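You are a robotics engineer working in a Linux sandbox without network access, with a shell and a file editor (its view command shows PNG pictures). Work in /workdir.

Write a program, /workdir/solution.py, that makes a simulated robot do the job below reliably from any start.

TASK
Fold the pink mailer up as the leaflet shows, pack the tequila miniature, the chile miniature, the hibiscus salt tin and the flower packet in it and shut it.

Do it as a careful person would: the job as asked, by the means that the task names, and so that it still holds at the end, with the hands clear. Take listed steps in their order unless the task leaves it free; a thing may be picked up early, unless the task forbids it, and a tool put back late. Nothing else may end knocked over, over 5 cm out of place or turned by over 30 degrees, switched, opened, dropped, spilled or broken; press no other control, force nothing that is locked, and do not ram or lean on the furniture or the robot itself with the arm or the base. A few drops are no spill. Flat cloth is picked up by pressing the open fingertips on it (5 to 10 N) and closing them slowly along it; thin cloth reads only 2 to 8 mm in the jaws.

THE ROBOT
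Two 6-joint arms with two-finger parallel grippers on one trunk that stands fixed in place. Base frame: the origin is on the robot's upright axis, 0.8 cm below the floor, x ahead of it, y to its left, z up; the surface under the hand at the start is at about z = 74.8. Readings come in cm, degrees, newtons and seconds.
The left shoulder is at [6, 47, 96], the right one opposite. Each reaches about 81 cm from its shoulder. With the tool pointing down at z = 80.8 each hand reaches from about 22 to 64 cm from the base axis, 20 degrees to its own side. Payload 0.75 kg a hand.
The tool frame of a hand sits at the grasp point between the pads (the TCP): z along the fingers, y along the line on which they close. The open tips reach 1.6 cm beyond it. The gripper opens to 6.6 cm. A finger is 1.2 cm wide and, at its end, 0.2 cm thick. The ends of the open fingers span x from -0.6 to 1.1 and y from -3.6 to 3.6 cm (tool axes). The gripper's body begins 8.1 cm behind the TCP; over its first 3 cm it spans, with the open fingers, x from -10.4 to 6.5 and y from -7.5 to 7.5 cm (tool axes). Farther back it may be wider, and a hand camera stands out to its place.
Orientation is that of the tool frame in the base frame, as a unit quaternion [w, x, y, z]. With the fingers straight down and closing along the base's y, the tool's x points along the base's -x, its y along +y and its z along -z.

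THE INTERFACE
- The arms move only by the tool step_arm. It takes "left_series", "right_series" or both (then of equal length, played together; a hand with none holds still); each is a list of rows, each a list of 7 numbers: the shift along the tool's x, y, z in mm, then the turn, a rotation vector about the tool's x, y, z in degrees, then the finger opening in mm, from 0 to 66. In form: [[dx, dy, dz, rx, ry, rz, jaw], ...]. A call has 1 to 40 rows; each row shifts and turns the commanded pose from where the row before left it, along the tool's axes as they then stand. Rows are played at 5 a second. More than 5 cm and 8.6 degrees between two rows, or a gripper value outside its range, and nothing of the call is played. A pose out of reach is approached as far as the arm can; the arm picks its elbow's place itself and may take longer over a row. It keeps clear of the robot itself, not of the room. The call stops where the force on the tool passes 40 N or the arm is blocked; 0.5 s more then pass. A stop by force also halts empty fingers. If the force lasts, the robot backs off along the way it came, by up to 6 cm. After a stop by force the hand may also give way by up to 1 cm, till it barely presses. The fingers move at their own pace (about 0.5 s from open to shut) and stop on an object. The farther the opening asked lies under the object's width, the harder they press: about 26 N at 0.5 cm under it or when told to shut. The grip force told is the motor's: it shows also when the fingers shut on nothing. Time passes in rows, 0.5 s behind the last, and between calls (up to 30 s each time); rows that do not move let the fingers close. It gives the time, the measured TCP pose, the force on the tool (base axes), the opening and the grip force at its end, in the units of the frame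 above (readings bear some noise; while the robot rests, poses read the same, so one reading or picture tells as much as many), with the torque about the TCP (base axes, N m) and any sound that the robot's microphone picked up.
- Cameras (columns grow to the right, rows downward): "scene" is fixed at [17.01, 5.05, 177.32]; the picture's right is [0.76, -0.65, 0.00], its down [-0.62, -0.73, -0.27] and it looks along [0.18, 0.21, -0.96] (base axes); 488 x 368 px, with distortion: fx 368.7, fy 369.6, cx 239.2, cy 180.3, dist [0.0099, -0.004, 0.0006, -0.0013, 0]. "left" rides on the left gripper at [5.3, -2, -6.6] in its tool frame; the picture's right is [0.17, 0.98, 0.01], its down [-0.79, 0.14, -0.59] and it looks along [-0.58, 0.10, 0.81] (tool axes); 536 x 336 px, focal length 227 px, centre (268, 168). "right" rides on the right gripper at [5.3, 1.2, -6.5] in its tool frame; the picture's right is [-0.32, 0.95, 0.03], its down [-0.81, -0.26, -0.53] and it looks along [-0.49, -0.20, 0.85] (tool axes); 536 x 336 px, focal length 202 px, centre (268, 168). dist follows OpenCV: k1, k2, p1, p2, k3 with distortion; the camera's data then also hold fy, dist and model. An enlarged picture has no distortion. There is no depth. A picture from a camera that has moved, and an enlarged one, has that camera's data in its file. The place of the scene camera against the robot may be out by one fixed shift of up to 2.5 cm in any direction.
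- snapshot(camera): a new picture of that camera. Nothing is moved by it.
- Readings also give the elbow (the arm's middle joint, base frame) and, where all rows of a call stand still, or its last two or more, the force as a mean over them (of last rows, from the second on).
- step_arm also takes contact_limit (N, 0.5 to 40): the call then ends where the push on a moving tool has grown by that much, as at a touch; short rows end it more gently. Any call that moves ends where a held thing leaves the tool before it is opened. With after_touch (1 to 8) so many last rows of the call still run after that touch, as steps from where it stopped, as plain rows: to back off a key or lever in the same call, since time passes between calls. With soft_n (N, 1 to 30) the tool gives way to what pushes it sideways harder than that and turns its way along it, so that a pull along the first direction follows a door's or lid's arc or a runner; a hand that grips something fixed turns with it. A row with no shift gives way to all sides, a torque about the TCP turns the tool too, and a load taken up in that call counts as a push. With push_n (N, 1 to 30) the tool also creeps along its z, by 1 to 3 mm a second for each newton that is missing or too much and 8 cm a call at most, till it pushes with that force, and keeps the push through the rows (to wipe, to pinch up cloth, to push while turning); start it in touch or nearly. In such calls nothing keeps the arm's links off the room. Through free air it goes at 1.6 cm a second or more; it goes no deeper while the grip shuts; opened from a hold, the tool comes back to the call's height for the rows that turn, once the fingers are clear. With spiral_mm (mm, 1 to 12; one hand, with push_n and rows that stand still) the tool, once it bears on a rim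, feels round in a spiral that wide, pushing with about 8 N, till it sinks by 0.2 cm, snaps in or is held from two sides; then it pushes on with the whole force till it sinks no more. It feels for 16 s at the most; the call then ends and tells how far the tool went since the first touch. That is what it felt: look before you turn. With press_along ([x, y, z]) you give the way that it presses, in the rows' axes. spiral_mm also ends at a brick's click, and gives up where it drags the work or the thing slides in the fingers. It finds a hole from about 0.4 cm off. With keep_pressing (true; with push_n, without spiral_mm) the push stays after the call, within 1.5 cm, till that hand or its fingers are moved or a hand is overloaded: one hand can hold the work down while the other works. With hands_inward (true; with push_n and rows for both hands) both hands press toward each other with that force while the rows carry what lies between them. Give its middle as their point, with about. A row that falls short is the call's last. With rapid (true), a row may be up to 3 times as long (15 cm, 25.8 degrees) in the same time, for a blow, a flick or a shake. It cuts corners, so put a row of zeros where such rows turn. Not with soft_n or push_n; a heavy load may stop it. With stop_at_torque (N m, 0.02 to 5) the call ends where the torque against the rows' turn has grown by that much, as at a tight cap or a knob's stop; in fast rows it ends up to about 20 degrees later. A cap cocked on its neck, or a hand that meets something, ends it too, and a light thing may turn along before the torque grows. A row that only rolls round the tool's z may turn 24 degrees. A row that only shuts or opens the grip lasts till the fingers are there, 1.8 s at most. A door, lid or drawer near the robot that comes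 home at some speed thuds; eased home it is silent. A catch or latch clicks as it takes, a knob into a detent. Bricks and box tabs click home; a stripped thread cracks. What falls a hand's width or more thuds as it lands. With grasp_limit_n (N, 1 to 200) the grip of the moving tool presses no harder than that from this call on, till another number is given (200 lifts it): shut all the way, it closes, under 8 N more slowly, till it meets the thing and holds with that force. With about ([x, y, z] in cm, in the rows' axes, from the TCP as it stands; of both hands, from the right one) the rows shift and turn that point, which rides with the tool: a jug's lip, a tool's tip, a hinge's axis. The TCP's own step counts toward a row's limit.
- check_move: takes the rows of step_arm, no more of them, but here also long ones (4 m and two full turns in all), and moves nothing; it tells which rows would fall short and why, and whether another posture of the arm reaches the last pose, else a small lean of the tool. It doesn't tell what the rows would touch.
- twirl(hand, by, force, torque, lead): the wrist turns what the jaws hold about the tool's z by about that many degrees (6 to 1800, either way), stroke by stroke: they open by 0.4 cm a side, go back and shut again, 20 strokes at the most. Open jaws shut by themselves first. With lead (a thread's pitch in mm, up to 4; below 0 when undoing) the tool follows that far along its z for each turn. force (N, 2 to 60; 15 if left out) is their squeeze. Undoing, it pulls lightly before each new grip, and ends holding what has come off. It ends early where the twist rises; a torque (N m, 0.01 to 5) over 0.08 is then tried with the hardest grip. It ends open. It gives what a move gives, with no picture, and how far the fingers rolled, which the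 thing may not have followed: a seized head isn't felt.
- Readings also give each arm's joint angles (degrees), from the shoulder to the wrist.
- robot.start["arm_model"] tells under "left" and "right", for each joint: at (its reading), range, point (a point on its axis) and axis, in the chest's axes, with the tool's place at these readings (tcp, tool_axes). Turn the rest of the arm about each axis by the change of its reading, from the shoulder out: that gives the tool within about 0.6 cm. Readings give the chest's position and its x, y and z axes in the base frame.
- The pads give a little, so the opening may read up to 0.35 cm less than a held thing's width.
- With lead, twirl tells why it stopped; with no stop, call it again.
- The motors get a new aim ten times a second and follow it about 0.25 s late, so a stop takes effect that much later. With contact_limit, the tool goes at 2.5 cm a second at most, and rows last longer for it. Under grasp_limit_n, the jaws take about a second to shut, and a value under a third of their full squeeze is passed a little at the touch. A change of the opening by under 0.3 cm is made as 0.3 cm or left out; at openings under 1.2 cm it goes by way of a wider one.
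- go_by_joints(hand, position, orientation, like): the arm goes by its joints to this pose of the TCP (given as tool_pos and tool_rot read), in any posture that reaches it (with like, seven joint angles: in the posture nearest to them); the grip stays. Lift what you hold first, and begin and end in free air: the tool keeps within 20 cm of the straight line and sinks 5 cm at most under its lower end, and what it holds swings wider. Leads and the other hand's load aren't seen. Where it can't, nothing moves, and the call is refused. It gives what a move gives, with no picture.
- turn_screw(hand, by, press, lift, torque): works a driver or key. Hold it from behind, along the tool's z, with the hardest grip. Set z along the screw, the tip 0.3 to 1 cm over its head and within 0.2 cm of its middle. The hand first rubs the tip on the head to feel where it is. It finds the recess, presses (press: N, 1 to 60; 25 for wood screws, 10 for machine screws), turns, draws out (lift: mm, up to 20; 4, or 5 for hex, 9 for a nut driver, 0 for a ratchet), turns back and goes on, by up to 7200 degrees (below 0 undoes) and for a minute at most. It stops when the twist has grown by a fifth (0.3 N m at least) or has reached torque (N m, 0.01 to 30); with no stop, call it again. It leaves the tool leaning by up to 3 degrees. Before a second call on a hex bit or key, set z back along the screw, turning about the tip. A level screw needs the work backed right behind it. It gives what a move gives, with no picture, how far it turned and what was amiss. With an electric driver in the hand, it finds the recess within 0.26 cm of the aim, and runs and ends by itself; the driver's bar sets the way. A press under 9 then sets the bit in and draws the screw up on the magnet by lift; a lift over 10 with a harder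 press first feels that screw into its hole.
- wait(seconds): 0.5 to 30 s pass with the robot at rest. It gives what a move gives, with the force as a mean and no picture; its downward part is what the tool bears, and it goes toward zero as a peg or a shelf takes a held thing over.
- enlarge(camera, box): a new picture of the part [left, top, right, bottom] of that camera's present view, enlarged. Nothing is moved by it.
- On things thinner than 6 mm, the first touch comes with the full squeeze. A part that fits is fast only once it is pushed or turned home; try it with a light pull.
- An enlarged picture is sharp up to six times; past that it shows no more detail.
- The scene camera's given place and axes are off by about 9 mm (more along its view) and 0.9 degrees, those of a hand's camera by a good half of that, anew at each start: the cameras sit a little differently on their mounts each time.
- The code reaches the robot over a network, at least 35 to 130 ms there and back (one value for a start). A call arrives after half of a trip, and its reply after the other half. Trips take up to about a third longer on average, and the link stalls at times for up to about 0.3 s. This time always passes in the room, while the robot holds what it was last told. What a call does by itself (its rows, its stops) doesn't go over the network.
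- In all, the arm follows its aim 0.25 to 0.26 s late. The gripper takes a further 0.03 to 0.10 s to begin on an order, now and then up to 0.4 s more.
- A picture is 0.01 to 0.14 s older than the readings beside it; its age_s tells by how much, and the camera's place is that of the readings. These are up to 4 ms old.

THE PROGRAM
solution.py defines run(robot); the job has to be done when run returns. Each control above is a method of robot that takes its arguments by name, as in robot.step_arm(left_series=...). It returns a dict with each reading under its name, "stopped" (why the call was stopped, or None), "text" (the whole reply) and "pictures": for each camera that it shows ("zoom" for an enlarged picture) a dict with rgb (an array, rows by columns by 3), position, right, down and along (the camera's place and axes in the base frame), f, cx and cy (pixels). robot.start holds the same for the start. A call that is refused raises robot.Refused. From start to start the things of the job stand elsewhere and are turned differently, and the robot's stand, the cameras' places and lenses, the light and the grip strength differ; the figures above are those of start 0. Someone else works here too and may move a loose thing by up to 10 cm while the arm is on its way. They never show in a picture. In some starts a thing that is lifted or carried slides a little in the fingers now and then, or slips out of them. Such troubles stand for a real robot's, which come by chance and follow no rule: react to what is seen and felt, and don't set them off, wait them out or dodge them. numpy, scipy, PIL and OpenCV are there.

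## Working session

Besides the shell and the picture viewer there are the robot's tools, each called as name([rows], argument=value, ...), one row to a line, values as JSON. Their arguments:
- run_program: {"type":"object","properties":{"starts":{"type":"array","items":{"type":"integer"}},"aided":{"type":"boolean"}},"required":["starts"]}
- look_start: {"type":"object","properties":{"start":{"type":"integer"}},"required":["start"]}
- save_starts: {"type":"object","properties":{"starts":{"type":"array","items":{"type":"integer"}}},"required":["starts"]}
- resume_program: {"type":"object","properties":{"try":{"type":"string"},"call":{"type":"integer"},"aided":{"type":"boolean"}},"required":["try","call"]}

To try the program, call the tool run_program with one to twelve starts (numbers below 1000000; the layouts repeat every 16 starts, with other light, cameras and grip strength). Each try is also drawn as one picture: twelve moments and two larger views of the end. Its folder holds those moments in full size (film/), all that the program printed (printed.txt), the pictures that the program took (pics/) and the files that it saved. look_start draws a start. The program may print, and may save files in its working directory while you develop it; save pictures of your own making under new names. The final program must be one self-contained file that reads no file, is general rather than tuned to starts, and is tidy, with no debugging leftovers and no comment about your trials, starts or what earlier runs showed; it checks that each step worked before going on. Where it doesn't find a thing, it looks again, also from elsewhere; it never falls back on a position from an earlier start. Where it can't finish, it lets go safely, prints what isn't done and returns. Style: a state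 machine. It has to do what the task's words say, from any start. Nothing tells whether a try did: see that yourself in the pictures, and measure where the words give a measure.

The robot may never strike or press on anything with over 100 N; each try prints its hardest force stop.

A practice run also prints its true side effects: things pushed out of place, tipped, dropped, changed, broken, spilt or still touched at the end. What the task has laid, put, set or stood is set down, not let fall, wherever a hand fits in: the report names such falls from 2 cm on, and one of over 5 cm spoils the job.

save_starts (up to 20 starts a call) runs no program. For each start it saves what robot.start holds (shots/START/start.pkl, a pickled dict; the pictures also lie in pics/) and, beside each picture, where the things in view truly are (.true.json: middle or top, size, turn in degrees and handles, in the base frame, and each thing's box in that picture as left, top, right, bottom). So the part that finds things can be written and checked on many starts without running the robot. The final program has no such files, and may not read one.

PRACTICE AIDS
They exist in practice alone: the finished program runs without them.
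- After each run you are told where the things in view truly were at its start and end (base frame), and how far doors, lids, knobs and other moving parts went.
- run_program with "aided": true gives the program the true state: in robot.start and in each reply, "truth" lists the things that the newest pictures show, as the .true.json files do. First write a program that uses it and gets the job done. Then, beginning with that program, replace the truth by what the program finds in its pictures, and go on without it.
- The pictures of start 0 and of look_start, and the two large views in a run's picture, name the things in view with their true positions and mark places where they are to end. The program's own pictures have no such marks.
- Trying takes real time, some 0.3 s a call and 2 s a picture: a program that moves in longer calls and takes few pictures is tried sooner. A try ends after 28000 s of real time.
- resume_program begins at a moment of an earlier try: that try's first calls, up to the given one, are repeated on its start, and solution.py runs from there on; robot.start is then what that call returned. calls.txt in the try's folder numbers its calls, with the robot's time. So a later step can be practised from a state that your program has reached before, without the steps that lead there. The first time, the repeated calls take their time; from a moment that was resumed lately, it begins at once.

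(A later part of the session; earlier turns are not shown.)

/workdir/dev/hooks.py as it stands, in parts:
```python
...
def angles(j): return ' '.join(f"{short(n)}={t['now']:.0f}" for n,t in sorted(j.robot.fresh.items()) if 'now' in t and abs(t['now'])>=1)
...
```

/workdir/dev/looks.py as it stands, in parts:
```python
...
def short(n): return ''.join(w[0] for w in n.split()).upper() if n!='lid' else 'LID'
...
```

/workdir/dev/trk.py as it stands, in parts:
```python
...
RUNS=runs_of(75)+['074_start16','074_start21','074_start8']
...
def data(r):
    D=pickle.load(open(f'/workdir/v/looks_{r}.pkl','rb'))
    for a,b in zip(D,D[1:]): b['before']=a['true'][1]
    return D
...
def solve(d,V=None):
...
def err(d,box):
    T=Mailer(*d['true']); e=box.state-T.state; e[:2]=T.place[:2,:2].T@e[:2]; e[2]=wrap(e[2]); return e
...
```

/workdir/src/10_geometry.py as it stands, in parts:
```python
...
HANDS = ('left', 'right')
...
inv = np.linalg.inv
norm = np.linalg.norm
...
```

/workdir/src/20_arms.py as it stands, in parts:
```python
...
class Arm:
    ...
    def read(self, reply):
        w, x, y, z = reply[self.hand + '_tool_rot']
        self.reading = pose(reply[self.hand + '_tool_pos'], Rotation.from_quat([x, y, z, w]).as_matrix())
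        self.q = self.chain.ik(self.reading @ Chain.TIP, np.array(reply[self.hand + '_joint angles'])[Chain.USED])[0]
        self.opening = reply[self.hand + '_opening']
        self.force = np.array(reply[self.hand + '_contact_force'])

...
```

```bash
cd /workdir && cat src/20_arms.py; cat dev/looks.py dev/t17.py
```

```text
# ---------------------------------------------------------------- the arms

FREE = np.zeros(3)
STIFFNESS = vec(65, 350, 300, 50, 70, 15)    # N m per radian
REST = {'left': vec(8, -15, 105, 0, 88, 0), 'right': vec(52, -15, 100, 0, 88, 0)}

# Balls (x, y, z, radius) that fill a finger and the rest of a hand, from the point between the fingertips.
FINGER = np.array([(side * x, y, z, r) for side in (-1, 1) for x, y, z, r in (
    (0.3, 0.2, -0.3, 0.3), (0.5, 0.4, -1.2, 0.5), (0.75, 0.7, -2.5, 0.7), (1.1, 1.1, -4.1, 0.9), (1.5, 1.4, -6, 1.1), (1.8, 1.3, -8, 1.3))])
PALM = np.array([(x, y, -11.2, 1.7) for x in (-1.9, 1.6) for y in (-6, -3, 0, 3, 6)]
                + [(-5, 0, -14, 2), (-8.4, 0, -13, 2.7), (-10.2, 0, -14.8, 2.6), (0, 0, -15, 3.6), (0, 0, -18.5, 3.2)])
LENS = np.array([(0, 0, -0.5, 1.4), (-0.5, 0, -3, 1.8)])
LIMBS = 12                                                  # balls along the forearm and the upper arm
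STEM = vec(11, 10.4, 8.4, 7, 6, 5.5, 5.5, 5.5, 5.5, 5.5)    # radii of balls from the arm's foot to its elbow


class Arm:
    """One arm: its calibration, what it was last told and where it is."""

    def __init__(self, hand, start):
        self.hand = hand
        self.side = -1 if hand == 'left' else 1
        self.chain = Chain(start['arm_model'][hand], np.array(start['chest position']))
        self.shoulder = self.chain.points[1]
        self.offset = np.zeros(6)                             # true joint angles less read ones
        self.mount_error = np.zeros(6)
        self.play = vec(0.25, 0.62, 0.42, 0.22, 0.15, 0.3)    # how far friction holds a joint back
        self.bias = vec(0, -0.3, 0.05, 0.1, -0.1, -0.05)      # how far it sags
        self.lead = np.zeros(6)                               # share of the play taken up, -1 to 1
        self.push = FREE
        self.jaw = 6.6
        self.duty = None                                      # the row by which it holds the mailer
        self.read(start)
        self.mount = inv(self.chain.fk(self.q)) @ camera_pose(start['pictures'][hand])
        self.resync()

    def read(self, reply):
        w, x, y, z = reply[self.hand + '_tool_rot']
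        self.reading = pose(reply[self.hand + '_tool_pos'], Rotation.from_quat([x, y, z, w]).as_matrix())
        self.q = self.chain.ik(self.reading @ Chain.TIP, np.array(reply[self.hand + '_joint angles'])[Chain.USED])[0]
        self.opening = reply[self.hand + '_opening']
        self.force = np.array(reply[self.hand + '_contact_force'])

    def resync(self):
        self.told, self.goal = self.reading, self.q + self.offset
        self.lead, self.push = np.zeros(6), FREE

    @property
    def tip(self):
        return self.chain.fk(self.q + self.offset)

    @property
    def aim(self):
        return self.chain.fk(self.goal)

    @property
    def parked(self):
        return abs(self.goal - REST[self.hand])[:5].max() < 2

    def stay(self):
        self.duty = self.goal, self.jaw, self.push

    def camera(self, picture, q=None):
        q = self.q if q is None else q
        return self.chain.fk(q + self.offset) @ inv(self.chain.fk(q)) @ camera_pose(picture) @ twist(self.mount_error)

    def balls(self, q, jaw):
        """Centres and radii of balls that fill the fingers, the hand and the arm."""
        F, _, joints = self.chain.links(q)
        finger = FINGER + [0, jaw / 2, 0, 0]
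        hand = np.vstack([finger, finger * [1, -1, 1, 1], PALM, LENS + [*self.mount[:3, 3], 0]])
        limbs = np.vstack([np.linspace(joints[4], joints[2], 8), np.linspace(joints[2], joints[1], 7)[1:5]])
        return np.vstack([apply(F, hand[:, :3]), limbs]), np.r_[hand[:, 3], np.full(len(limbs), 3.4)]

    def stem(self, q):
        return np.vstack([self.shoulder - 12 * Z, self.shoulder - 7 * Z, np.linspace(self.shoulder, self.chain.links(q)[2][2], 8)])

    def strain(self, q):
        """How far beyond q the joints must be told to go for the tip to push with self.push."""
        F, axes, points = self.chain.links(q)
        return np.degrees(np.cross(axes, F[:3, 3] - points) @ self.push / 100 / STIFFNESS)

    def solve(self, T):
        """Joint angles for T with the elbow up and the wrist bent its usual way, or None."""
        q = vec(self.side * heading(T[:3, 3] - 21 * T[:3, 2] - self.shoulder), 20, 90, 0, 60, 0)
        for forearm in (0, 100, -100):
            q[3], q[5] = forearm, 0
            roll = np.clip(self.side * heading(self.chain.fk(q)[:3, :3].T @ T[:3, 0]), -160, 160)
            for q[5] in (roll, -roll):
                solution, miss = self.chain.ik(T, q)
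                if miss < 0.05 and solution[4] > 0:
                    return solution
        return None

    def line(self, poses, jaw=None, step=1.0, turn=6.0, after=None, push=FREE):
        """Rows (joint angles, opening, push) that take the tip straight from pose to pose."""
        q, opening = after[-1][:2] if after else (self.goal, self.jaw)
        rows, at = list(after or []), self.chain.fk(q)
        for T in poses:
            for S in between(at, T, step, turn):
                q, miss = self.chain.ik(S, q)
                if miss > 0.3:
                    raise Trouble('the %s hand cannot reach %s' % (self.hand, np.round(S[:3, 3], 1)))
                rows.append((q, opening if jaw is None else jaw, push))
            at = T
        return rows

    def swing(self, q, jaw=None, after=None):
        """Rows that take the joints evenly to q."""
        q0, opening = after[-1][:2] if after else (self.goal, self.jaw)
        marks = [self.chain.fk(q0 + (q - q0) * t) for t in np.linspace(0, 1, 9)]
        steps = np.array([untwist(inv(a) @ b) for a, b in zip(marks, marks[1:])])
        n = max(1, math.ceil(8 * max(norm(steps[:, :3], axis=1).max() / 3, norm(steps[:, 3:], axis=1).max() / 7.5)))
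        return list(after or []) + [(q0 + (q - q0) * t, opening if jaw is None else jaw, FREE) for t in np.arange(1, n + 1) / n]

    def targets(self, rows):
        """The poses to ask for so that friction and sag leave the joints on the rows."""
        out = []
        for q, jaw, push in rows:
            self.lead = np.clip(self.lead + 5 * (q - self.goal) / self.play, np.minimum(-1, self.lead), np.maximum(1, self.lead))
            self.goal, self.jaw, self.push = q, jaw, push
            out.append((self.chain.fk(q - self.offset + self.bias + self.lead * self.play + self.strain(q)) @ inv(Chain.TIP), jaw))
        return out


def row(step, jaw):
    return [float(v) for v in (*step[:3] * 10, *step[3:], min(66, max(0, jaw * 10)))]


class Body:
    """Both arms and the link to the robot."""

    def __init__(self, robot):
        self.robot = robot
        self.left, self.right = self.arms = [Arm(hand, robot.start) for hand in HANDS]
        self.heard, self.load = '', None

    def take(self, reply):
        for arm in self.arms:
            arm.read(reply)
        self.heard += reply['text']

    def play(self, plan, **options):
        """Play {arm: rows} together."""
        count = max(len(rows) for rows in plan.values())
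        targets = {arm: arm.targets(plan[arm] + plan[arm][-1:] * (count - len(plan[arm]))) if arm in plan else [(arm.told, arm.jaw)] * count
                   for arm in self.arms}
        moving, done = list(plan), 0
        while done < count:
            series, ends = {arm: [] for arm in moving}, []
            for i in range(done, count):
                parts = max(len(between(arm.told, targets[arm][i][0], 4.8, 8.4)) for arm in moving)
                if len(ends) + parts > 40:
                    break
                ends += [i] * (parts - 1) + [i + 1]
                for arm in moving:
                    T, jaw = targets[arm][i]
                    for left in range(parts, 0, -1):
                        step = untwist(inv(arm.told) @ T) / left
                        arm.told = arm.told @ twist(step)
                        series[arm].append(row(step, jaw))
            reply = self.robot.step_arm(**{arm.hand + '_series': rows for arm, rows in series.items()}, **options)
            self.take(reply)
            stop, done = reply['stopped'], ends[-1]
            if stop and 'left the tool' in stop and not self.dropped():
                moving, done = self.arms, max(0, ends[int(re.search(r'row (\d+)', reply['text'])[1]) - 1] - 1)
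                for arm in self.arms:
                    arm.told = arm.reading
            elif stop or 'out of reach' in reply['text']:
                for arm in self.arms:
                    arm.resync()
                raise Trouble(stop or 'a pose is out of reach')

    def dropped(self):
        """Whether a hand that was carrying an item has lost it."""
        if self.load:
            self.wait(1.5)
        return self.load and self.load.opening < 3.2

    def allows(self, arm, *poses):
        """Whether the robot would take the tip straight through these poses."""
        ends = [arm.told] + [arm.chain.fk(q - arm.offset) @ inv(Chain.TIP) for q, _, _ in arm.line(poses, step=3, turn=15)]
        rows = [row(untwist(inv(a) @ b), arm.jaw) for a, b in zip(ends, ends[1:])]
        return 'fall short' not in self.robot.check_move(**{arm.hand + '_series': rows})['text']

    def move(self, arm, *poses, jaw=None, step=1.0, turn=6.0, push=FREE, **options):
        self.play({arm: arm.line(poses, jaw, step, turn, push=push)}, **options)

    def grip(self, arm, jaw, **options):
        self.play({arm: [(arm.goal, jaw, arm.push)] * 2}, **options)

    def relax(self, arm):
        """Stop pushing: tell the arm to stay where it is."""
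        arm.goal, arm.lead, arm.duty = arm.q + arm.offset, np.zeros(6), None
        self.play({arm: [(arm.goal, arm.jaw, FREE)] * 2})

    def settle(self, arm):
        """In free air: make good what friction has kept the joints from doing."""
        for _ in range(3):
            if norm(arm.tip[:3, 3] - arm.aim[:3, 3]) < 0.15:
                break
            miss = (arm.goal - arm.offset - arm.q) / arm.play
            onward = np.clip(arm.lead + 0.8 * miss, -1.8, 1.8)
            arm.lead = np.where(miss * arm.lead > 0, onward, np.clip(arm.lead + 5 * miss, -1, 1))
            self.play({arm: [(arm.goal, arm.jaw, FREE)]})

    def wait(self, seconds):
        self.take(self.robot.wait(seconds=seconds))

    def picture(self, camera):
        return self.robot.snapshot(camera=camera)['pictures'][camera]
exec(open('/workdir/dev/lib.py').read())
def short(n): return ''.join(w[0] for w in n.split()).upper() if n!='lid' else 'LID'
def looks(r):
    G={}
    for e in log(r):
        if 'look' in e: G.setdefault(e['look'],[]).append(e)
    return list(G.values())
def label(g): return g[0]['tag'].split()[0]+' '+','.join(short(n) for n in g[0]['moved'])
def wire(im,eye,box,col=(0,255,0)):
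    for n,p in PANELS.items():
        P=apply(box.frames[n],np.c_[p.corners,np.zeros(len(p.corners))])
        if (apply(eye.inverse,P)[:,2]>1).all(): cv2.polylines(im,[np.round(eye.pixels(P)*8).astype(np.int32)],True,col,1,cv2.LINE_AA,3)
# t17.py [NAME=value…] [runs=a,b] [only=regex] : statistics by kind of look
exec(open('/workdir/dev/trk.py').read())
import collections,multiprocessing as mp
cv2.setNumThreads(0); runs=None; only='.'; worst=0
for a in sys.argv[1:]: exec(a)
def one(r):
    out=[]
    for i,d in enumerate(data(r)):
        if re.search(only,d['label']): box,sd=solve(d); out.append((d['label'],r,i,err(d,box),sd))
    return out
t=time.time(); R=[r for r in RUNS if runs is None or int(r.split('start')[1]) in runs]
A=sum(mp.Pool(2).map(one,R),[]); pickle.dump(A,open('/workdir/v/stats.pkl','wb')); S=collections.OrderedDict()
for a in A: S.setdefault(a[0],[]).append(a[3])
if not worst:
  for k,v in S.items():
    v=np.array(v); print(k[:24],len(v),'%.2f %.2f %.1f'%tuple(abs(v[:,:3]).max(0)),' '.join(f'{short(n)}{a.min():+.0f}..{a.max():+.0f}' for n,a in zip(NAMES[1:],v[:,3:].T) if abs(a).max()>3.5))
else:
  for a in sorted(A,key=lambda a:-max(norm(a[3][:2])/.2,abs(a[3][2])/1,abs(a[3][3:]).max()/12))[:worst]: print(a[1],a[2],a[0],fmt(a[3],3.5,a[4]))
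E=np.array([a[3] for a in A]); print(len(A),'pos',np.percentile(norm(E[:,:2],axis=1),[50,90,99,100]).round(3),'yaw',np.percentile(abs(E[:,2]),[50,90,99,100]),'ang',np.percentile(abs(E[:,3:]).max(1),[50,90,99,100]).round(1),'share',np.percentile([a[4] for a in A],[0,1,10,50]),'%.0fs'%(time.time()-t))
```

```bash
cd /workdir && cat src/34_items.py; sed -n 1,30p src/10_geometry.py; cat outs.sh; cat runs/075_start12/out.txt | egrep "^\[|===" | cut -c1-150 | head -120
```

```text
# ---------------------------------------------------------------- the things to pack

class Plan:
    """Views laid together on the level of the things' tops, within reach of a frame."""

    def __init__(self, views, frame, reach, step, box):
        self.frame, self.step = frame, step
        self.grid = apply(frame, lattice(*[step * np.arange(-n, n + 1) for n in np.ceil((vec(*reach) + 5.7) / step)], Item.HEIGHT - 0.2))
        sums = np.zeros((*self.grid.shape[:2], 5), np.float32)
        for view in views:
            at, weight = view.pixels(self.grid), view.worth(self.grid)
            seen = sample(view.tones, at)
            if box.holds(frame):
                seen[(abs(seen[..., 1] - CARD_REDNESS) < 0.2) & (abs(seen[..., 2] - 0.15) < 0.15)] = 0
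            else:
                weight *= 1 - sample(cv2.dilate(view.shadow(box), np.ones((5, 5))), at)
            seen[..., 0] -= cv2.GaussianBlur(weight * seen[..., 0], (0, 0), 5 / step) / (cv2.GaussianBlur(weight, (0, 0), 5 / step) + 1e-6)
            seen[..., 0] = np.clip(seen[..., 0], -0.06 - np.maximum(seen[..., 1] - 0.25, 0), np.clip(2 * seen[..., 1] - 0.15, 0.04, 0.3))
            seen[..., 1] = np.minimum(seen[..., 1], 0.85)
            sums += weight[..., None] * np.dstack([seen, (seen ** 2).sum(2), np.ones(weight.shape)])
        sums /= sums[..., 4:] + 0.01
        self.image, self.energy, self.weight = sums[..., :3].copy(), sums[..., 3].copy(), sums[..., 4].copy()


class Item:
    """A thing to pack. Its frame lies under its middle, with x along its length.

    Its look is a list of patches (from x, to x, half width or None if round, tones)."""

    HEIGHT = 1.85

    def __init__(self, name, length, width, squeeze, look):
        self.name, self.length, self.width, self.squeeze, self.look = name, length, width, squeeze, look
        self.round = length == width
        self.outline = lattice(*np.outer((length, width), (-0.5, -0.25, 0, 0.25, 0.5)), 0).reshape(-1, 3) * (0.85 if self.round else 1)
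        self.place, self.loose, self.stack = None, False, None

    def distances(self, points, place=None):
        local = abs(apply(inv(self.place if place is None else place), points))
        if self.round:
            local[:, 0], local[:, 1] = norm(local[:, :2], axis=1), 0
        return norm(np.maximum(local - [self.length / 2, self.width / 2, self.HEIGHT], 0), axis=1)

    def grasps(self, lean, cant):
        """Tip poses in its frame; the hand leans away from its camera and is canted to one jaw."""
        return [pose((0, 0, 0.5 + abs(cant) / 40), pointing(turn, 90 - lean, 180) @ rot(X * cant)) for turn in range(0, 360, 30 if self.round else 180)]

    def drawing(self, yaw, step):
        """Its tones from above, and the area that is compared."""
        count = 2 * math.ceil((self.length / 2 + 1.5) / step) + 1
        ticks = (np.arange(3 * count) - (3 * count - 1) / 2) * step / 3
        x, y, _ = (lattice(ticks, ticks, 0) @ rot(Z * yaw)).transpose(2, 0, 1)
        image = np.zeros((*x.shape, 4), np.float32)
        for low, high, half, tone in self.look:
            along = abs(x - (low + high) / 2)
            out = np.hypot(along, y) - (high - low) / 2 if half is None else np.maximum(along - (high - low) / 2, abs(y) - half)
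            image[out < 0, :3], image[out < 1.2, 3] = tone, 1
        image = cv2.resize(image, (count, count), interpolation=cv2.INTER_AREA)
        return image[..., :3].copy(), image[..., 3].copy()

    def matches(self, plan, yaws, allowed=None, count=1):
        """Its likeliest poses on a plan, each with its likeness (1 at best)."""
        maps = []
        for yaw in [0] if self.round else yaws:
            drawing, area = self.drawing(yaw, plan.step)
            own = (drawing ** 2).sum(2)
            both, theirs, shown = (cv2.matchTemplate(a, b, cv2.TM_CCORR) for a, b in ((plan.image, drawing), (plan.energy, area), (plan.weight, own)))
            maps.append((2 * both / (theirs + np.maximum(shown, 0.75 * own.sum()))).ravel())
        half = len(area) // 2
        points = plan.grid[half:-half, half:-half].reshape(-1, 3) - (self.HEIGHT - 0.2) * plan.frame[:3, 2]
        likeness, found = np.max(maps, 0) * (1 if allowed is None else allowed(points)), []
        for _ in range(count):
            i = likeness.argmax()
            yaw = 0 if self.round else yaws[np.argmax(maps, 0)[i]]
            found.append((likeness[i], pose(points[i], plan.frame[:3, :3] @ rot(Z * yaw))))
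            likeness[norm(points - points[i], axis=1) < 4.2] = -1
        return found

    def refine(self, views, rough, box):
        return self.matches(Plan(views, rough, (0.8, 0.8), 0.1, box), np.arange(-10, 11, 2))[0]


YAWS = np.arange(0, 360, 15)


def find_items(items, views, frame, reach, box, allowed=None):
    """A likeness and a pose for each item, no two of them on the same spot."""
    plan = Plan(views, frame, reach, 0.4, box)
    found = sorted(((*match, i) for i, item in enumerate(items) for match in item.matches(plan, YAWS, allowed, len(items))), key=lambda f: -f[0])
    table, poses = np.full((len(items), len(found)), -9.0), {}
    for likeness, place, i in found[::-1]:
        spot = next(k for k, other in enumerate(found) if close(place, other[1], 3.8))
        table[i, spot], poses[i, spot] = likeness, place
    return [items[i].refine(views, poses.get((i, spot), frame), box) for i, spot in zip(*linear_sum_assignment(table, maximize=True))]


def things():
    cap = (2.9, 4.25, 0.75, (-0.08, 0.42, -0.8))
    return [Item('tequila miniature', 8.3, 4.0, 12, [(-4.1, 2.2, 2, (-0.06, 0, 0.03)), (-3.25, 1.45, 1.6, (0.01, -0.44, 0.1)), cap]),
            Item('chile miniature', 8.3, 4.0, 12, [(-4.1, 2.2, 2, (-0.23, 0.48, -0.05)), (-3.25, 1.45, 1.6, (-0.03, 0.48, -0.15)), cap]),
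            Item('hibiscus salt tin', 4.85, 4.85, 8, [(-2.4, 2.4, None, (0.14, 0.35, 0.05))]),
            Item('flower packet', 6.4, 4.4, 5, [(-3.2, 3.2, 2.2, (0, 0.8, 0.34)), (-0.6, 1.8, None, (0.25, 0.45, 0.1))])]
import heapq
import itertools
import math
import re

import cv2
import numpy as np
from scipy.optimize import least_squares, linear_sum_assignment
from scipy.spatial.transform import Rotation

# ---------------------------------------------------------------- geometry (cm, degrees)

HANDS = ('left', 'right')
X, Y, Z = np.eye(3)
DOWN = np.diag([-1.0, 1.0, -1.0])
inv = np.linalg.inv
norm = np.linalg.norm


class Trouble(Exception):
    """A step could not be carried out."""


def vec(*v):
    return np.array(v, float)


def unit(v):
    return np.asarray(v, float) / norm(v)

#!/bin/bash
# outs.sh [n lines] [grep pattern] : the last batch
cd /workdir; b=${B:-$(ls runs | tail -1 | cut -c1-3)}; for d in $(ls -dv runs/${b}_*); do echo "#### $d"; grep -E -- "${2:-.}" $d/out.txt | grep -v '^  File\|^Traceback\|^    \|^<run' | tail -n ${1:-200} | cut -c1-200; done; date +%H:%M
=== explore at call 41, 79s, cpu 6
[63] explore:  | [-0.  0. -0.]
=== clear at call 63, 106s, cpu 10
=== clear at call 80, 129s, cpu 12
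=== clear at call 100, 156s, cpu 14
[113] recover:  | [-0. -0.  0.]
[117] recover:  | [ 0.  -0.  -0.1]
=== clear at call 152, 219s, cpu 20
=== place at call 152, 219s, cpu 21
[157] place:  | [-0.   0.   0.1]
[168] place:  | [0.2 0.  0.2]
[179] place:  | [0.1 0.1 0. ]
[190] place:  | [ 0.2  0.  -0. ]
[201] place:  | [ 0.  -0.  -0.1]
[211] haul:  | [-0.2 -0.1 -0. ]
[215] haul:  | [ 0.1 -0.1 -1. ]
[219] haul:  | [-0. -0. -0.]
=== lift_lid at call 228, 290s, cpu 23
[237] lift_lid:  | [0.3 0.1 0.1]
[252] raise_edge: LID=8 | [ 0.  0. -0.]
=== front_wall at call 254, 320s, cpu 23
[264] front_wall:  | [ 0.1 -0.  -0.1]
[277] raise_edge: FW=5 | [0.  0.1 0.6]
[293] recover:  | [0.  0.1 0.4]
[297] recover:  | [-0. -0.  0.]
[301] front_wall:  | [ 0.  0. -0.]
[314] raise_edge: FW=15 | [-0.  -0.   0.1]
[319] front_wall: FW=134 | [-0.   0.   0.3]
[326] front_wall: FW=140 LFE=-6 RFE=-6 | [ 0.1  0.8 -0.3]
=== back_wall at call 326, 410s, cpu 24
[330] back_wall: LFE=-11 RFE=-11 | [ 0. -0. -0.]
[336] back_wall: BW=39 LID=13 LFE=-13 RFE=-13 | [ 0.  -0.   0.1]
[344] back_wall: BW=84 LID=-3 TF=-1 LFE=-15 LBE=-5 RFE=-15 | [ 0.1 -0.1 -0.1]
[348] back_wall: FW=86 LFE=-1 RFE=-1 RBE=-5 | [-0.1  1.4  0.9]
=== turn at call 350, 471s, cpu 24
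[353] turn:  | [0. 0. 0.]
[360] turn:  | [-0.  0. -0.]
[364] haul: BW=78 | [-0.  -0.  -0.2]
[368] haul:  | [ 0.3 -0.4 -0. ]
=== turn at call 371, 492s, cpu 25
[374] turn:  | [ 0.1  0.1 -0. ]
=== front_ear at call 374, 492s, cpu 25
[384] front_ear: FW=89 | [-0.1  0.2 -0. ]
[391] fold_ear: RFE=93 | [-0.1  0.1  1. ]
[397] front_ear: FW=86 | [0.2 0.3 0.8]
=== back_ear at call 397, 534s, cpu 25
[407] steady: BW=91 | [0.  0.7 2. ]
[414] fold_ear: RBE=83 | [-0.1 -0.2 -0.9]
=== raise_side at call 414, 574s, cpu 26
[429] raise_edge: RWT=8 RIW=6 | [-0.2 -0.1 -0.8]
[438] raise_side: ROW=30 RWT=25 RIW=20 | [-0.2  0.1  0.2]
[443] raise_side: RFE=93 RBE=90 ROW=90 RWT=74 RIW=19 | [-0.   0.  -0.2]
=== roll_side at call 443, 618s, cpu 26
[454] roll_side: FW=89 BW=91 RFE=90 RWT=80 RIW=99 | [ 0.4 -0.2  0.2]
[464] roll_side: RWT=80 RIW=99 | [ 0.  0. -0.]
=== front_ear at call 464, 638s, cpu 26
[478] steady:  | [ 0.1  0.  -0.1]
[485] fold_ear: LFE=91 | [ 0.  -0.   0.5]
=== back_ear at call 485, 675s, cpu 26
[492] fold_ear: LBE=85 | [-0.  -0.1  0.4]
=== raise_side at call 492, 700s, cpu 27
[506] raise_edge: LWT=14 LIW=4 | [0.5 0.2 0.3]
[515] raise_side: LOW=35 LWT=31 LIW=13 | [ 0.4  0.7 -0.6]
[520] raise_side: LFE=91 LBE=90 LOW=90 LWT=75 LIW=14 | [0. 0. 0.]
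=== roll_side at call 520, 743s, cpu 27
[531] roll_side: FW=89 BW=90 LWT=80 LIW=99 | [-0.1 -0.   0.2]
[540] roll_side: LWT=88 LIW=91 | [ 0.   0.  -0.2]
=== shift_box at call 540, 762s, cpu 27
[545] haul:  | [-0.4 -0.7  0.3]
[552] shift_box:  | [0.  0.1 0.1]
=== pack at call 552, 775s, cpu 28
[574] pack:  | [-0.  -0.  -0.1]
=== pack at call 574, 810s, cpu 31
[595] pack:  | [-0.  0.  0.]
=== pack at call 595, 841s, cpu 32
[618] pack:  | [0.  0.  0.2]
=== pack at call 618, 875s, cpu 32
[639] pack:  | [-0. -0.  0.]
=== pack at call 639, 909s, cpu 33
[643] pack:  | [-0.  -0.  -0.1]
=== wings at call 643, 914s, cpu 34
[650] wings:  | [ 0.1 -0.2  1.4]
[654] wings: LID=48 LLW=88 RLW=89 | [ 0.1 -0.1  0.7]
=== tuck at call 654, 929s, cpu 34
=== tuck at call 666, 941s, cpu 34
[669] tuck:  | [-0.1  0.  -0.1]
[684] tuck: LID=62 TF=3 | [ 0.1 -0.1  0.2]
[693] hold_hinge:  | [-0.1 -0.   0.2]
[700] tuck: LID=55 TF=55 | [-0.   0.1 -1.1]
=== shut at call 700, 994s, cpu 35
[709] shut: LID=74 TF=102 | [ 0.  -0.   0.1]
[721] shut: LID=90 | [ 0.  -0.1  0.1]
=== done at call 721, 1040s, cpu 37
```

```bash
cd /workdir && cat > dev/t20.py <<'E'
# chained tracking: the prior is the last estimate
exec(open('/workdir/dev/trk.py').read())
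import collections,multiprocessing as mp
cv2.setNumThreads(0); runs=None; NOM=0; worst=0; SCAN=False
for a in sys.argv[1:]: exec(a)
def one(r):
    out=[]; est=None
    for i,d in enumerate(data(r)):
        if est is not None:
            A=dict(nom if NOM else est.angles); A.update(d['moved'])
            if d['label']=='shut LID': A['tuck flap']=90
            d['prior']=(d['prior'][0]@inv(tp)@est.place,A)
        else: nom=dict(d['prior'][1])
        est,sd=solve(d); tp=d['true'][0]; out.append((d['label'],r,i,err(d,est),sd))
        for n in list(d['moved'])+([h+' front ear' for h in HANDS] if d['label'] in('front_wall FW','back_wall FW') else []): nom[n]=est.angles[n]
    return out
t=time.time(); R=[r for r in RUNS if runs is None or int(r.split('start')[1]) in runs]
A=sum(mp.Pool(2).map(one,R),[]); S=collections.OrderedDict()
for a in A: S.setdefault(a[0],[]).append(a[3])
if not worst:
  for k,v in S.items():
    v=np.array(v); print(k[:24],len(v),'%.2f %.2f %.1f'%tuple(abs(v[:,:3]).max(0)),' '.join(f'{short(n)}{a.min():+.0f}..{a.max():+.0f}' for n,a in zip(NAMES[1:],v[:,3:].T) if abs(a).max()>4.5))
E=np.array([a[3] for a in A]); print(len(A),'pos',np.percentile(norm(E[:,:2],axis=1),[50,90,99,100]).round(3),'yaw',np.percentile(abs(E[:,2]),[50,90,99,100]),'ang',np.percentile(abs(E[:,3:]).max(1),[50,90,99,100]).round(1),'share',np.percentile([a[4] for a in A],[0,1,10,50]),'%.0fs'%(time.time()-t))
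E
export OMP_NUM_THREADS=1; python3 dev/t20.py NOM=0 | cut -c1-170; python3 dev/t20.py NOM=1 | cut -c1-170
```

```text
explore  13 0.15 0.06 0.1 
place  28 0.21 0.25 0.5 
haul  82 0.41 0.29 0.5 LBE-1..+6 LWT-6..+2 LIW-2..+6 RBE-1..+5 RWT-9..+1 RIW-2..+7
lift_lid  16 0.18 0.29 0.4 LFE-3..+16
raise_edge LID 30 0.09 0.24 0.3 LFE-3..+17
front_wall  17 0.10 0.15 0.3 FW-19..+1 LFE-1..+7
raise_edge FW 29 0.15 0.25 0.3 
front_wall FW 26 0.24 0.29 0.4 LFE-4..+7
back_wall  13 0.18 0.14 0.4 LFE-1..+6
back_wall BW,LID 26 0.27 0.19 0.6 FW-5..-0 LFE+0..+12 RFE+1..+8 RBE-3..+8
back_wall FW 13 0.11 0.09 0.4 FW-5..+0 LFE-10..+2 LBE-0..+7 RBE-1..+8
turn  39 0.28 0.22 0.4 LFE-7..+1 LBE-1..+6 RBE-1..+5
front_ear FW 26 0.27 0.13 0.3 RFE-5..+1
fold_ear RFE 13 0.16 0.11 0.4 RFE-5..+1
steady BW 13 0.15 0.15 0.3 RFE-5..+1
fold_ear RBE 13 0.15 0.10 0.4 RFE-5..+1
raise_edge RWT,RIW 13 0.12 0.18 0.2 RWT-7..+3 RIW-2..+9
raise_side ROW,RWT,RIW 13 0.23 0.13 0.2 RWT-12..+3 RIW-5..+13
raise_side ROW,RWT,RIW,R 13 0.09 0.14 0.4 RWT-18..-2 RIW+2..+18
roll_side RWT,RIW,FW,BW 13 0.08 0.11 0.4 
roll_side RWT,RIW 13 0.10 0.12 0.4 RWT-8..+2 RIW-2..+7
steady  13 0.15 0.13 0.7 RWT-9..+1 RIW-3..+7
fold_ear LFE 13 0.12 0.14 0.6 LFE-4..+5 RWT-9..+1 RIW-3..+7
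fold_ear LBE 13 0.10 0.17 0.7 LFE-5..+6 RWT-9..+1 RIW-2..+7
raise_edge LWT,LIW 15 0.11 0.14 0.6 LFE-5..+7 LWT-7..+9 LIW-8..+9 RWT-9..+1 RIW-3..+7
raise_side LOW,LWT,LIW 13 0.11 0.15 0.5 LFE-4..+8 LWT-10..+11 LIW-12..+11 RWT-9..+1 RIW-2..+7
raise_side LOW,LWT,LIW,L 13 0.13 0.11 0.5 LWT-15..+10 LIW-11..+16 RWT-9..+1 RIW-2..+7
roll_side LWT,LIW,FW,BW 13 0.11 0.12 0.4 RWT-9..+1 RIW-2..+7
roll_side LWT,LIW 13 0.10 0.10 0.4 LWT-7..+2 LIW-2..+6 RWT-8..+1 RIW-2..+7
shift_box  13 0.20 0.15 0.3 LWT-6..+2 LIW-2..+6 RWT-7..+1 RIW-2..+7
pack  65 0.19 0.17 0.4 LWT-6..+2 LIW-2..+7 RWT-7..+2 RIW-1..+8
wings  13 0.15 0.12 0.3 LWT-6..+2 LIW-1..+7 RWT-7..+2 RIW-1..+8
wings LID,LLW,RLW 13 0.15 0.08 0.4 LWT-6..+2 LIW-1..+7 RWT-7..+2 RIW-1..+8
tuck  13 0.19 0.08 0.5 LWT-6..+2 LIW-1..+7 RWT-7..+2 RIW-1..+8
tuck LID 13 0.19 0.13 0.6 LWT-6..+2 LIW-1..+7 RWT-7..+2 RIW-1..+8
hold_hinge  13 0.23 0.11 0.7 LWT-6..+2 LIW-1..+7 RWT-7..+2 RIW-1..+8
tuck LID,TF 13 0.22 0.08 0.4 LWT-6..+2 LIW-1..+7 RWT-7..+2 RIW-1..+8
shut LID,TF 13 0.17 0.12 0.4 LID-0..+13 LWT-6..+2 LIW-1..+7 RWT-7..+2 RIW-1..+8
shut LID 13 0.14 0.09 0.5 LWT-6..+2 LIW-1..+7 RWT-7..+2 RIW-1..+8
recover  38 0.20 0.17 0.3 FW-34..+1 LFE-3..+16 RWT-7..+1 RIW-1..+8
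788 pos [0.09 0.17 0.26 0.43] yaw [0.12 0.32 0.57 0.72] ang [ 3.1  7.8 16.9 34.2] share [0.26 0.55 0.67 0.77] 93s
explore  13 0.15 0.06 0.1 
place  28 0.25 0.26 0.5 
haul  82 0.43 0.31 0.5 LFE-7..+4 LBE-1..+7 LWT-6..+2 LIW-2..+6 RBE-1..+7 RWT-9..+1 RIW-2..+7
lift_lid  16 0.16 0.29 0.3 
raise_edge LID 30 0.10 0.24 0.3 
front_wall  17 0.23 0.72 1.0 FW-42..+1
raise_edge FW 29 0.14 0.25 0.3 
front_wall FW 26 0.21 0.27 0.3 
back_wall  13 0.18 0.14 0.3 LFE-1..+7
back_wall BW,LID 26 0.27 0.20 0.6 FW-6..-0 LFE+1..+16 RFE+3..+15 RBE-3..+8
back_wall FW 13 0.10 0.09 0.3 FW-5..+1 LFE-7..+1 LBE+0..+7 RBE+0..+8
turn  39 0.29 0.18 0.4 LFE-7..+1 LBE-0..+7 RBE-1..+7
front_ear FW 26 0.31 0.14 0.3 LFE-7..+1 LBE+0..+5 RFE-5..+1 RBE-0..+7
fold_ear RFE 13 0.27 0.12 0.4 LFE-7..+1 LBE+0..+7 RBE-0..+7
steady BW 13 0.16 0.17 0.4 LBE+0..+5 RBE-0..+6
fold_ear RBE 13 0.14 0.12 0.4 LBE+0..+5
raise_edge RWT,RIW 13 0.13 0.17 0.2 LFE-5..+1 LBE+1..+5 RWT-6..+3 RIW-2..+9
raise_side ROW,RWT,RIW 13 0.25 0.15 0.2 LFE-5..+1 LBE+1..+5 RWT-12..+3 RIW-6..+14
raise_side ROW,RWT,RIW,R 13 0.12 0.13 0.5 LBE+0..+5 RWT-18..-1 RIW+2..+18
roll_side RWT,RIW,FW,BW 13 0.11 0.11 0.4 LBE+0..+5
roll_side RWT,RIW 13 0.10 0.12 0.4 LBE+0..+5 RWT-8..+2 RIW-2..+7
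steady  13 0.13 0.12 0.6 RWT-9..+1 RIW-3..+7
fold_ear LFE 13 0.13 0.13 0.6 LFE-4..+5 RWT-9..+1 RIW-3..+7
fold_ear LBE 13 0.10 0.16 0.7 LFE-4..+6 RWT-9..+1 RIW-2..+7
raise_edge LWT,LIW 15 0.10 0.14 0.6 LFE-4..+6 LWT-7..+10 LIW-8..+9 RWT-9..+1 RIW-3..+7
raise_side LOW,LWT,LIW 13 0.11 0.16 0.6 LFE-4..+7 LWT-10..+11 LIW-11..+11 RWT-9..+1 RIW-2..+7
raise_side LOW,LWT,LIW,L 13 0.13 0.11 0.5 LWT-15..+10 LIW-11..+16 RWT-9..+1 RIW-2..+7
roll_side LWT,LIW,FW,BW 13 0.12 0.12 0.3 RWT-9..+1 RIW-2..+7
roll_side LWT,LIW 13 0.10 0.10 0.4 LWT-7..+2 LIW-2..+6 RWT-9..+1 RIW-2..+7
shift_box  13 0.21 0.16 0.2 LWT-7..+2 LIW-2..+6 RWT-8..+1 RIW-2..+7
pack  65 0.21 0.16 0.6 LWT-7..+2 LIW-2..+7 RWT-8..+2 RIW-2..+8
wings  13 0.15 0.12 0.3 LWT-7..+2 LIW-2..+6 RWT-7..+1 RIW-1..+7
wings LID,LLW,RLW 13 0.22 0.08 0.5 LWT-7..+2 LIW-2..+6 RWT-8..+1 RIW-1..+7
tuck  13 0.24 0.05 0.5 LWT-7..+2 LIW-2..+6 RWT-7..+1 RIW-1..+7
tuck LID 13 0.21 0.13 0.5 LWT-7..+2 LIW-2..+6 RWT-8..+1 RIW-1..+7
hold_hinge  13 0.25 0.10 0.7 LWT-7..+2 LIW-2..+6 RWT-8..+1 RIW-1..+7
tuck LID,TF 13 0.26 0.07 0.3 LWT-7..+2 LIW-2..+6 RWT-8..+1 RIW-1..+7
shut LID,TF 13 0.25 0.12 0.4 LWT-7..+2 LIW-2..+6 RWT-8..+1 RIW-1..+7
shut LID 13 0.19 0.08 0.6 LWT-7..+2 LIW-2..+6 RWT-8..+1 RIW-1..+7
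recover  38 0.20 0.17 0.3 FW-34..+1 TF-2..+5 LFE-3..+12 RWT-8..+1 RIW-1..+7
788 pos [0.09 0.18 0.28 0.75] yaw [0.12 0.33 0.59 0.99] ang [ 3.3  7.5 16.2 41.9] share [0.26 0.55 0.67 0.76] 95s
```

```bash
cd /workdir && grep -h "TROUBLE" runs/07[0-5]_*/out.txt runs/06*/out.txt | sed 's/[0-9.-]\+/N/g' | cut -c1-130 | sort | uniq -c | sort -rn | head -30; grep -l "slipped\|left the tool" runs/*/out.txt | tr '\n' ' '; B=075 ./outs.sh 12 "^  down" | cut -c1-70 | paste - - - - | head -20
```

```text
     14 TROUBLE pack the hibiscus salt tin is not where it was
     10 TROUBLE clear the right hand cannot reach [N N N]
     10 TROUBLE clear the flower packet is not where it was
      9 TROUBLE clear the hibiscus salt tin is not where it was
      8 TROUBLE recovering a pose is out of reach
      7 TROUBLE pack there is no clear way for the tequila miniature
      4 TROUBLE place a pose is out of reach
      4 TROUBLE pack the flower packet is not where it was
      3 TROUBLE lift_lid the tuck flap does not come up
      2 TROUBLE right_side the right inner wall does not come up
      2 TROUBLE raise_side the right outer wall stands at N degrees
      2 TROUBLE place stopped in row N (left hand): the force on the tool passed its limit at N N (the readings are from after the stop); 
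      2 TROUBLE front_wall the front wall does not come up
      2 TROUBLE front_wall stopped in row N (left hand): the force on the tool passed its limit at N N (the readings are from after the st
      2 TROUBLE clear the tequila miniature is not where it was
      2 TROUBLE back_ear stopped in row N (right hand): the arm was blocked; the commanded pose is now the measured one
      1 TROUBLE tuck a pose is out of reach
      1 TROUBLE roll_side the tabs of the right inner wall are not home
      1 TROUBLE roll_side the tabs of the left inner wall are not home
      1 TROUBLE roll_side the left inner wall does not go down
      1 TROUBLE roll_side stopped in row N (right hand): the force on the tool passed its limit at N N (the readings are from after the st
      1 TROUBLE roll_side stopped in row N (left hand): the force on the tool passed its limit at N N (the readings are from after the sto
      1 TROUBLE right_side the right inner wall does not go down
      1 TROUBLE right_ears the right front ear stands at N degrees
      1 TROUBLE place stopped in row N (right hand): the force on the tool passed its limit at N N (the readings are from after the stop);
      1 TROUBLE pack the chile miniature is not where it was
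      1 TROUBLE pack stopped in row N (right hand): the held thing left the tool; the commanded pose is now the measured one
      1 TROUBLE front_wall stopped in row N (right hand): the force on the tool passed its limit at N N (the readings are from after the s
      1 TROUBLE clear the chile miniature is not where it was
      1 TROUBLE clear a pose is out of reach
runs/046_start9/out.txt runs/054_start9/out.txt runs/068_start14/out.txt runs/069_start14/out.txt runs/070_start14/out.txt runs/071_start14/out.txt runs/072_start2/out.txt runs/072_start3/out.txt runs/074_start16/out.txt runs/074_start21/out.txt runs/074_start8/out.txt runs/075_start11/out.txt runs/075_start13/out.txt runs/075_start15/out.txt runs/075_start16/out.txt runs/075_start4/out.txt runs/075_start9/out.txt #### runs/075_start4	  down 4.78 [ 0.08  0.22  0.1   0.72 -0.27 -0.27]	  down 3.76 [-0.2  -0.15 -0.08 -0.14  0.33  0.18]	  down 3.72 [ 0.07  0.19  0.03  0.58 -0.35  0.13]
  down 4.76 [-0.   -0.02 -0.23 -0.08 -0.12 -0.18]	  down 4.2 [ 0.18 -0.06  0.02 -0.45 -0.17 -0.03]	#### runs/075_start6	  down 4.7 [-0.07 -0.19 -0.03 -0.56  0.17  0.1 ]
  down 4.34 [-0.13  0.01  0.02 -0.36  0.18  0.21]	  down 3.89 [-0.21 -0.27  0.05 -0.39 -0.08 -0.3 ]	  down 3.78 [-0.02  0.04 -0.06  0.01 -0.3   0.27]	  down 3.78 [ 0.01  0.03  0.07 -0.38  0.06  0.3 ]
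  down 4.7 [ 0.09  0.12  0.06 -0.16 -0.45 -0.1 ]	  down 4.4 [-0.05 -0.06 -0.01  0.17  0.24  0.42]	#### runs/075_start9	  down 4.49 [-0.01  0.03 -0.06  0.23  0.25 -0.4 ]
  down 3.82 [ 0.17 -0.24 -0.09 -0.46 -0.46  0.27]	  down 3.98 [-0.26  0.18  0.08  0.19  0.46  0.45]	  down 3.82 [-0.    0.21 -0.    0.21 -0.12  0.47]	  down 3.82 [-0.19 -0.3   0.16 -0.12  0.25  0.13]
  down 4.6 [-0.12  0.06 -0.02  0.04 -0.33  0.42]	  down 4.52 [ 0.08 -0.08  0.07  0.01 -0.02 -0.18]	#### runs/075_start10	  down 4.27 [-0.13  0.06  0.09  0.09  0.37 -0.05]
  down 4.14 [-0.05 -0.05  0.02 -0.24 -0.27 -0.26]	  down 4.14 [-0.04 -0.07  0.15 -0.17 -0.23 -0.1 ]	  down 4.47 [-0.02 -0.04  0.1  -0.05 -0.42  0.12]	  down 4.09 [-0.1  -0.03 -0.07  0.09  0.17 -0.02]
#### runs/075_start11	  down 3.69 [ 0.08  0.06  0.17  0.16 -0.42  0.22]	  down 4.49 [-0.01  0.31 -0.03  0.68 -0.28 -0.24]	  down 3.7 [ 0.11 -0.   -0.03  0.05 -0.4   0.11]
  down 3.76 [-0.25 -0.11  0.05 -0.    0.45 -0.4 ]	  down 3.69 [ 0.07  0.04  0.1  -0.18 -0.25  0.14]	  down 4.62 [ 0.14 -0.01  0.14  0.12 -0.88  0.45]	  down 4.53 [-0.24 -0.15  0.16 -0.25  0.65  0.08]
#### runs/075_start12	  down 4.87 [-0.07 -0.05 -0.01 -0.13  0.09  0.26]	  down 3.83 [ 0.3  -0.04  0.05 -0.22 -0.54 -0.06]	  down 3.83 [ 0.08 -0.04 -0.05 -0.2  -0.34 -0.05]
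  down 3.83 [-0.04  0.22 -0.16  0.25  0.13  0.34]	  down 3.92 [-0.05  0.16 -0.04 -0.1   0.46 -0.14]	  down 4.81 [ 0.1   0.15  0.11  0.18 -0.48  0.4 ]	  down 4.47 [ 0.04  0.08  0.17  0.01 -0.3   0.47]
#### runs/075_start13	  down 3.78 [-0.21 -0.04  0.04  0.02  0.58 -0.18]	  down 3.78 [ 0.07  0.16  0.03  0.01 -0.07  0.18]	  down 3.78 [ 0.16  0.11  0.16 -0.04 -0.13  0.08]
  down 4.45 [-0.13 -0.12 -0.16 -0.07  0.12 -0.14]	  down 4.25 [ 0.37 -0.04  0.29 -0.58 -0.8   0.07]	#### runs/075_start15	  down 3.65 [-0.26 -0.18 -0.01 -0.19  0.2   0.07]
  down 4.27 [ 0.29  0.23  0.12  0.06 -0.49  0.22]	  down 3.65 [-0.07 -0.06  0.06  0.15  0.23  0.15]	  down 3.65 [ 0.17  0.01  0.38 -0.08 -0.55  0.  ]	  down 5.06 [ 0.07  0.09  0.07  0.34 -0.47  0.05]
  down 4.22 [-0.02  0.01  0.    0.63  0.12 -0.09]	#### runs/075_start16	  down 4.6 [ 0.18 -0.05 -0.04 -0.28 -0.36  0.4 ]	  down 4.72 [-0.05  0.23  0.23  0.53 -0.19  0.28]
  down 4.06 [ 0.2  -0.42 -0.07 -0.33  0.36  0.04]	  down 4.17 [-0.26  0.26  0.01  0.66  0.49  0.61]	  down 4.13 [ 0.2   0.2   0.22  0.47 -0.31  0.58]	  down 4.06 [ 0.14  0.08  0.06 -0.32 -0.24  0.1 ]
  down 4.8 [-0.01 -0.09  0.08  0.09 -0.19  0.19]	  down 4.64 [-0.08  0.01  0.   -0.33  0.04  0.04]	#### runs/075_start18	  down 3.75 [ 0.15 -0.17  0.01 -0.8   0.07 -0.43]
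  down 3.76 [-0.18  0.15  0.01  0.36  0.42  0.58]	  down 4.54 [-0.08  0.31 -0.06  0.81  0.32 -0.08]	  down 3.75 [ 0.34  0.26  0.09 -0.11 -0.44  0.38]	  down 3.76 [-0.05  0.24 -0.02  0.42  0.11 -0.09]
  down 4.41 [ 0.05  0.48  0.31  0.33 -0.42 -0.07]	  down 4.55 [ 0.13 -0.26  0.07 -0.35 -0.3  -0.31]	10:44	
```

```bash
cd /workdir && for d in 075_start11 075_start13 075_start15 075_start16 075_start4 075_start9 074_start21 074_start8; do echo "## $d"; grep -B1 -A1 "slipped\|left the tool" runs/$d/out.txt | cut -c1-110 | tr '\n' '|'; echo; done; cat runs/075_start13/printed.txt | head
```

```text
## 075_start11
=== roll_side at call 336, 567s, cpu 32|   >> 337 stopped in row 13 (right hand): the held thing left the tool; the commanded pose is now the measured|  wall 2.25 [ 9.3  -0.96  1.98]|
## 075_start13
=== roll_side at call 563, 808s, cpu 20|   >> 564 stopped in row 13 (right hand): the held thing left the tool; the commanded pose is now the measured|  wall 1.76 [ 9.27 -1.09  1.89]|   >> 570 stopped in row 4 (right hand): the held thing left the tool; the commanded pose is now the measured |  wall 0.82 [ 9.69 -1.21  1.65]|
## 075_start15
=== roll_side at call 339, 536s, cpu 21|   >> 340 stopped in row 12 (right hand): the held thing left the tool; the commanded pose is now the measured|  wall 0.82 [ 9.62 -1.08  1.6 ]|--|=== roll_side at call 429, 681s, cpu 22|   >> 431 stopped in row 4 (left hand): the held thing left the tool; the commanded pose is now the measured o|  wall 0.82 [ 9.77 -1.54  1.52]|--|=== shut at call 597, 929s, cpu 30|   >> 601 stopped in row 6 (left hand): the held thing left the tool; the commanded pose is now the measured o|[608] shut: LID=69 TF=102 | [ 0.  -0.   0.1]|
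## 075_start16
=== roll_side at call 369, 628s, cpu 36|   >> 370 stopped in row 13 (right hand): the held thing left the tool; the commanded pose is now the measured|   >> 371 stopped in row 1 (right hand): the held thing left the tool; the commanded pose is now the measured |  wall 0.86 [ 9.79 -1.07  1.99]|
## 075_start4
=== roll_side at call 291, 478s, cpu 20|   >> 292 stopped in row 13 (right hand): the held thing left the tool; the commanded pose is now the measured|  wall 1.84 [ 9.29 -1.    1.82]|   >> 298 stopped in row 4 (right hand): the held thing left the tool; the commanded pose is now the measured |  wall 0.82 [ 9.7  -0.82  1.75]|
## 075_start9
=== roll_side at call 405, 612s, cpu 21|   >> 406 stopped in row 13 (right hand): the held thing left the tool; the commanded pose is now the measured|  wall 0.82 [ 9.79 -0.95  1.82]|
## 074_start21
  drag 0.84 [ 9.69 -1.06  1.58]|   >> 312 stopped in row 5 (right hand): the held thing left the tool; the commanded pose is now the measured |  wall 0.82 [ 9.95 -1.11  1.23]|
## 074_start8
=== roll_side at call 390, 601s, cpu 20|   >> 391 stopped in row 13 (right hand): the held thing left the tool; the commanded pose is now the measured|  wall 0.82 [ 9.77 -1.08  1.79]|
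place: a pose is out of reach
recovering: a pose is out of reach
recovering: a pose is out of reach
lift_lid: the tuck flap does not come up
lift_lid: the tuck flap does not come up
front_wall: stopped in row 22 (right hand): the force on the tool passed its limit at 40 N (the readings are from after the stop); the commanded pose is now the measured one
```

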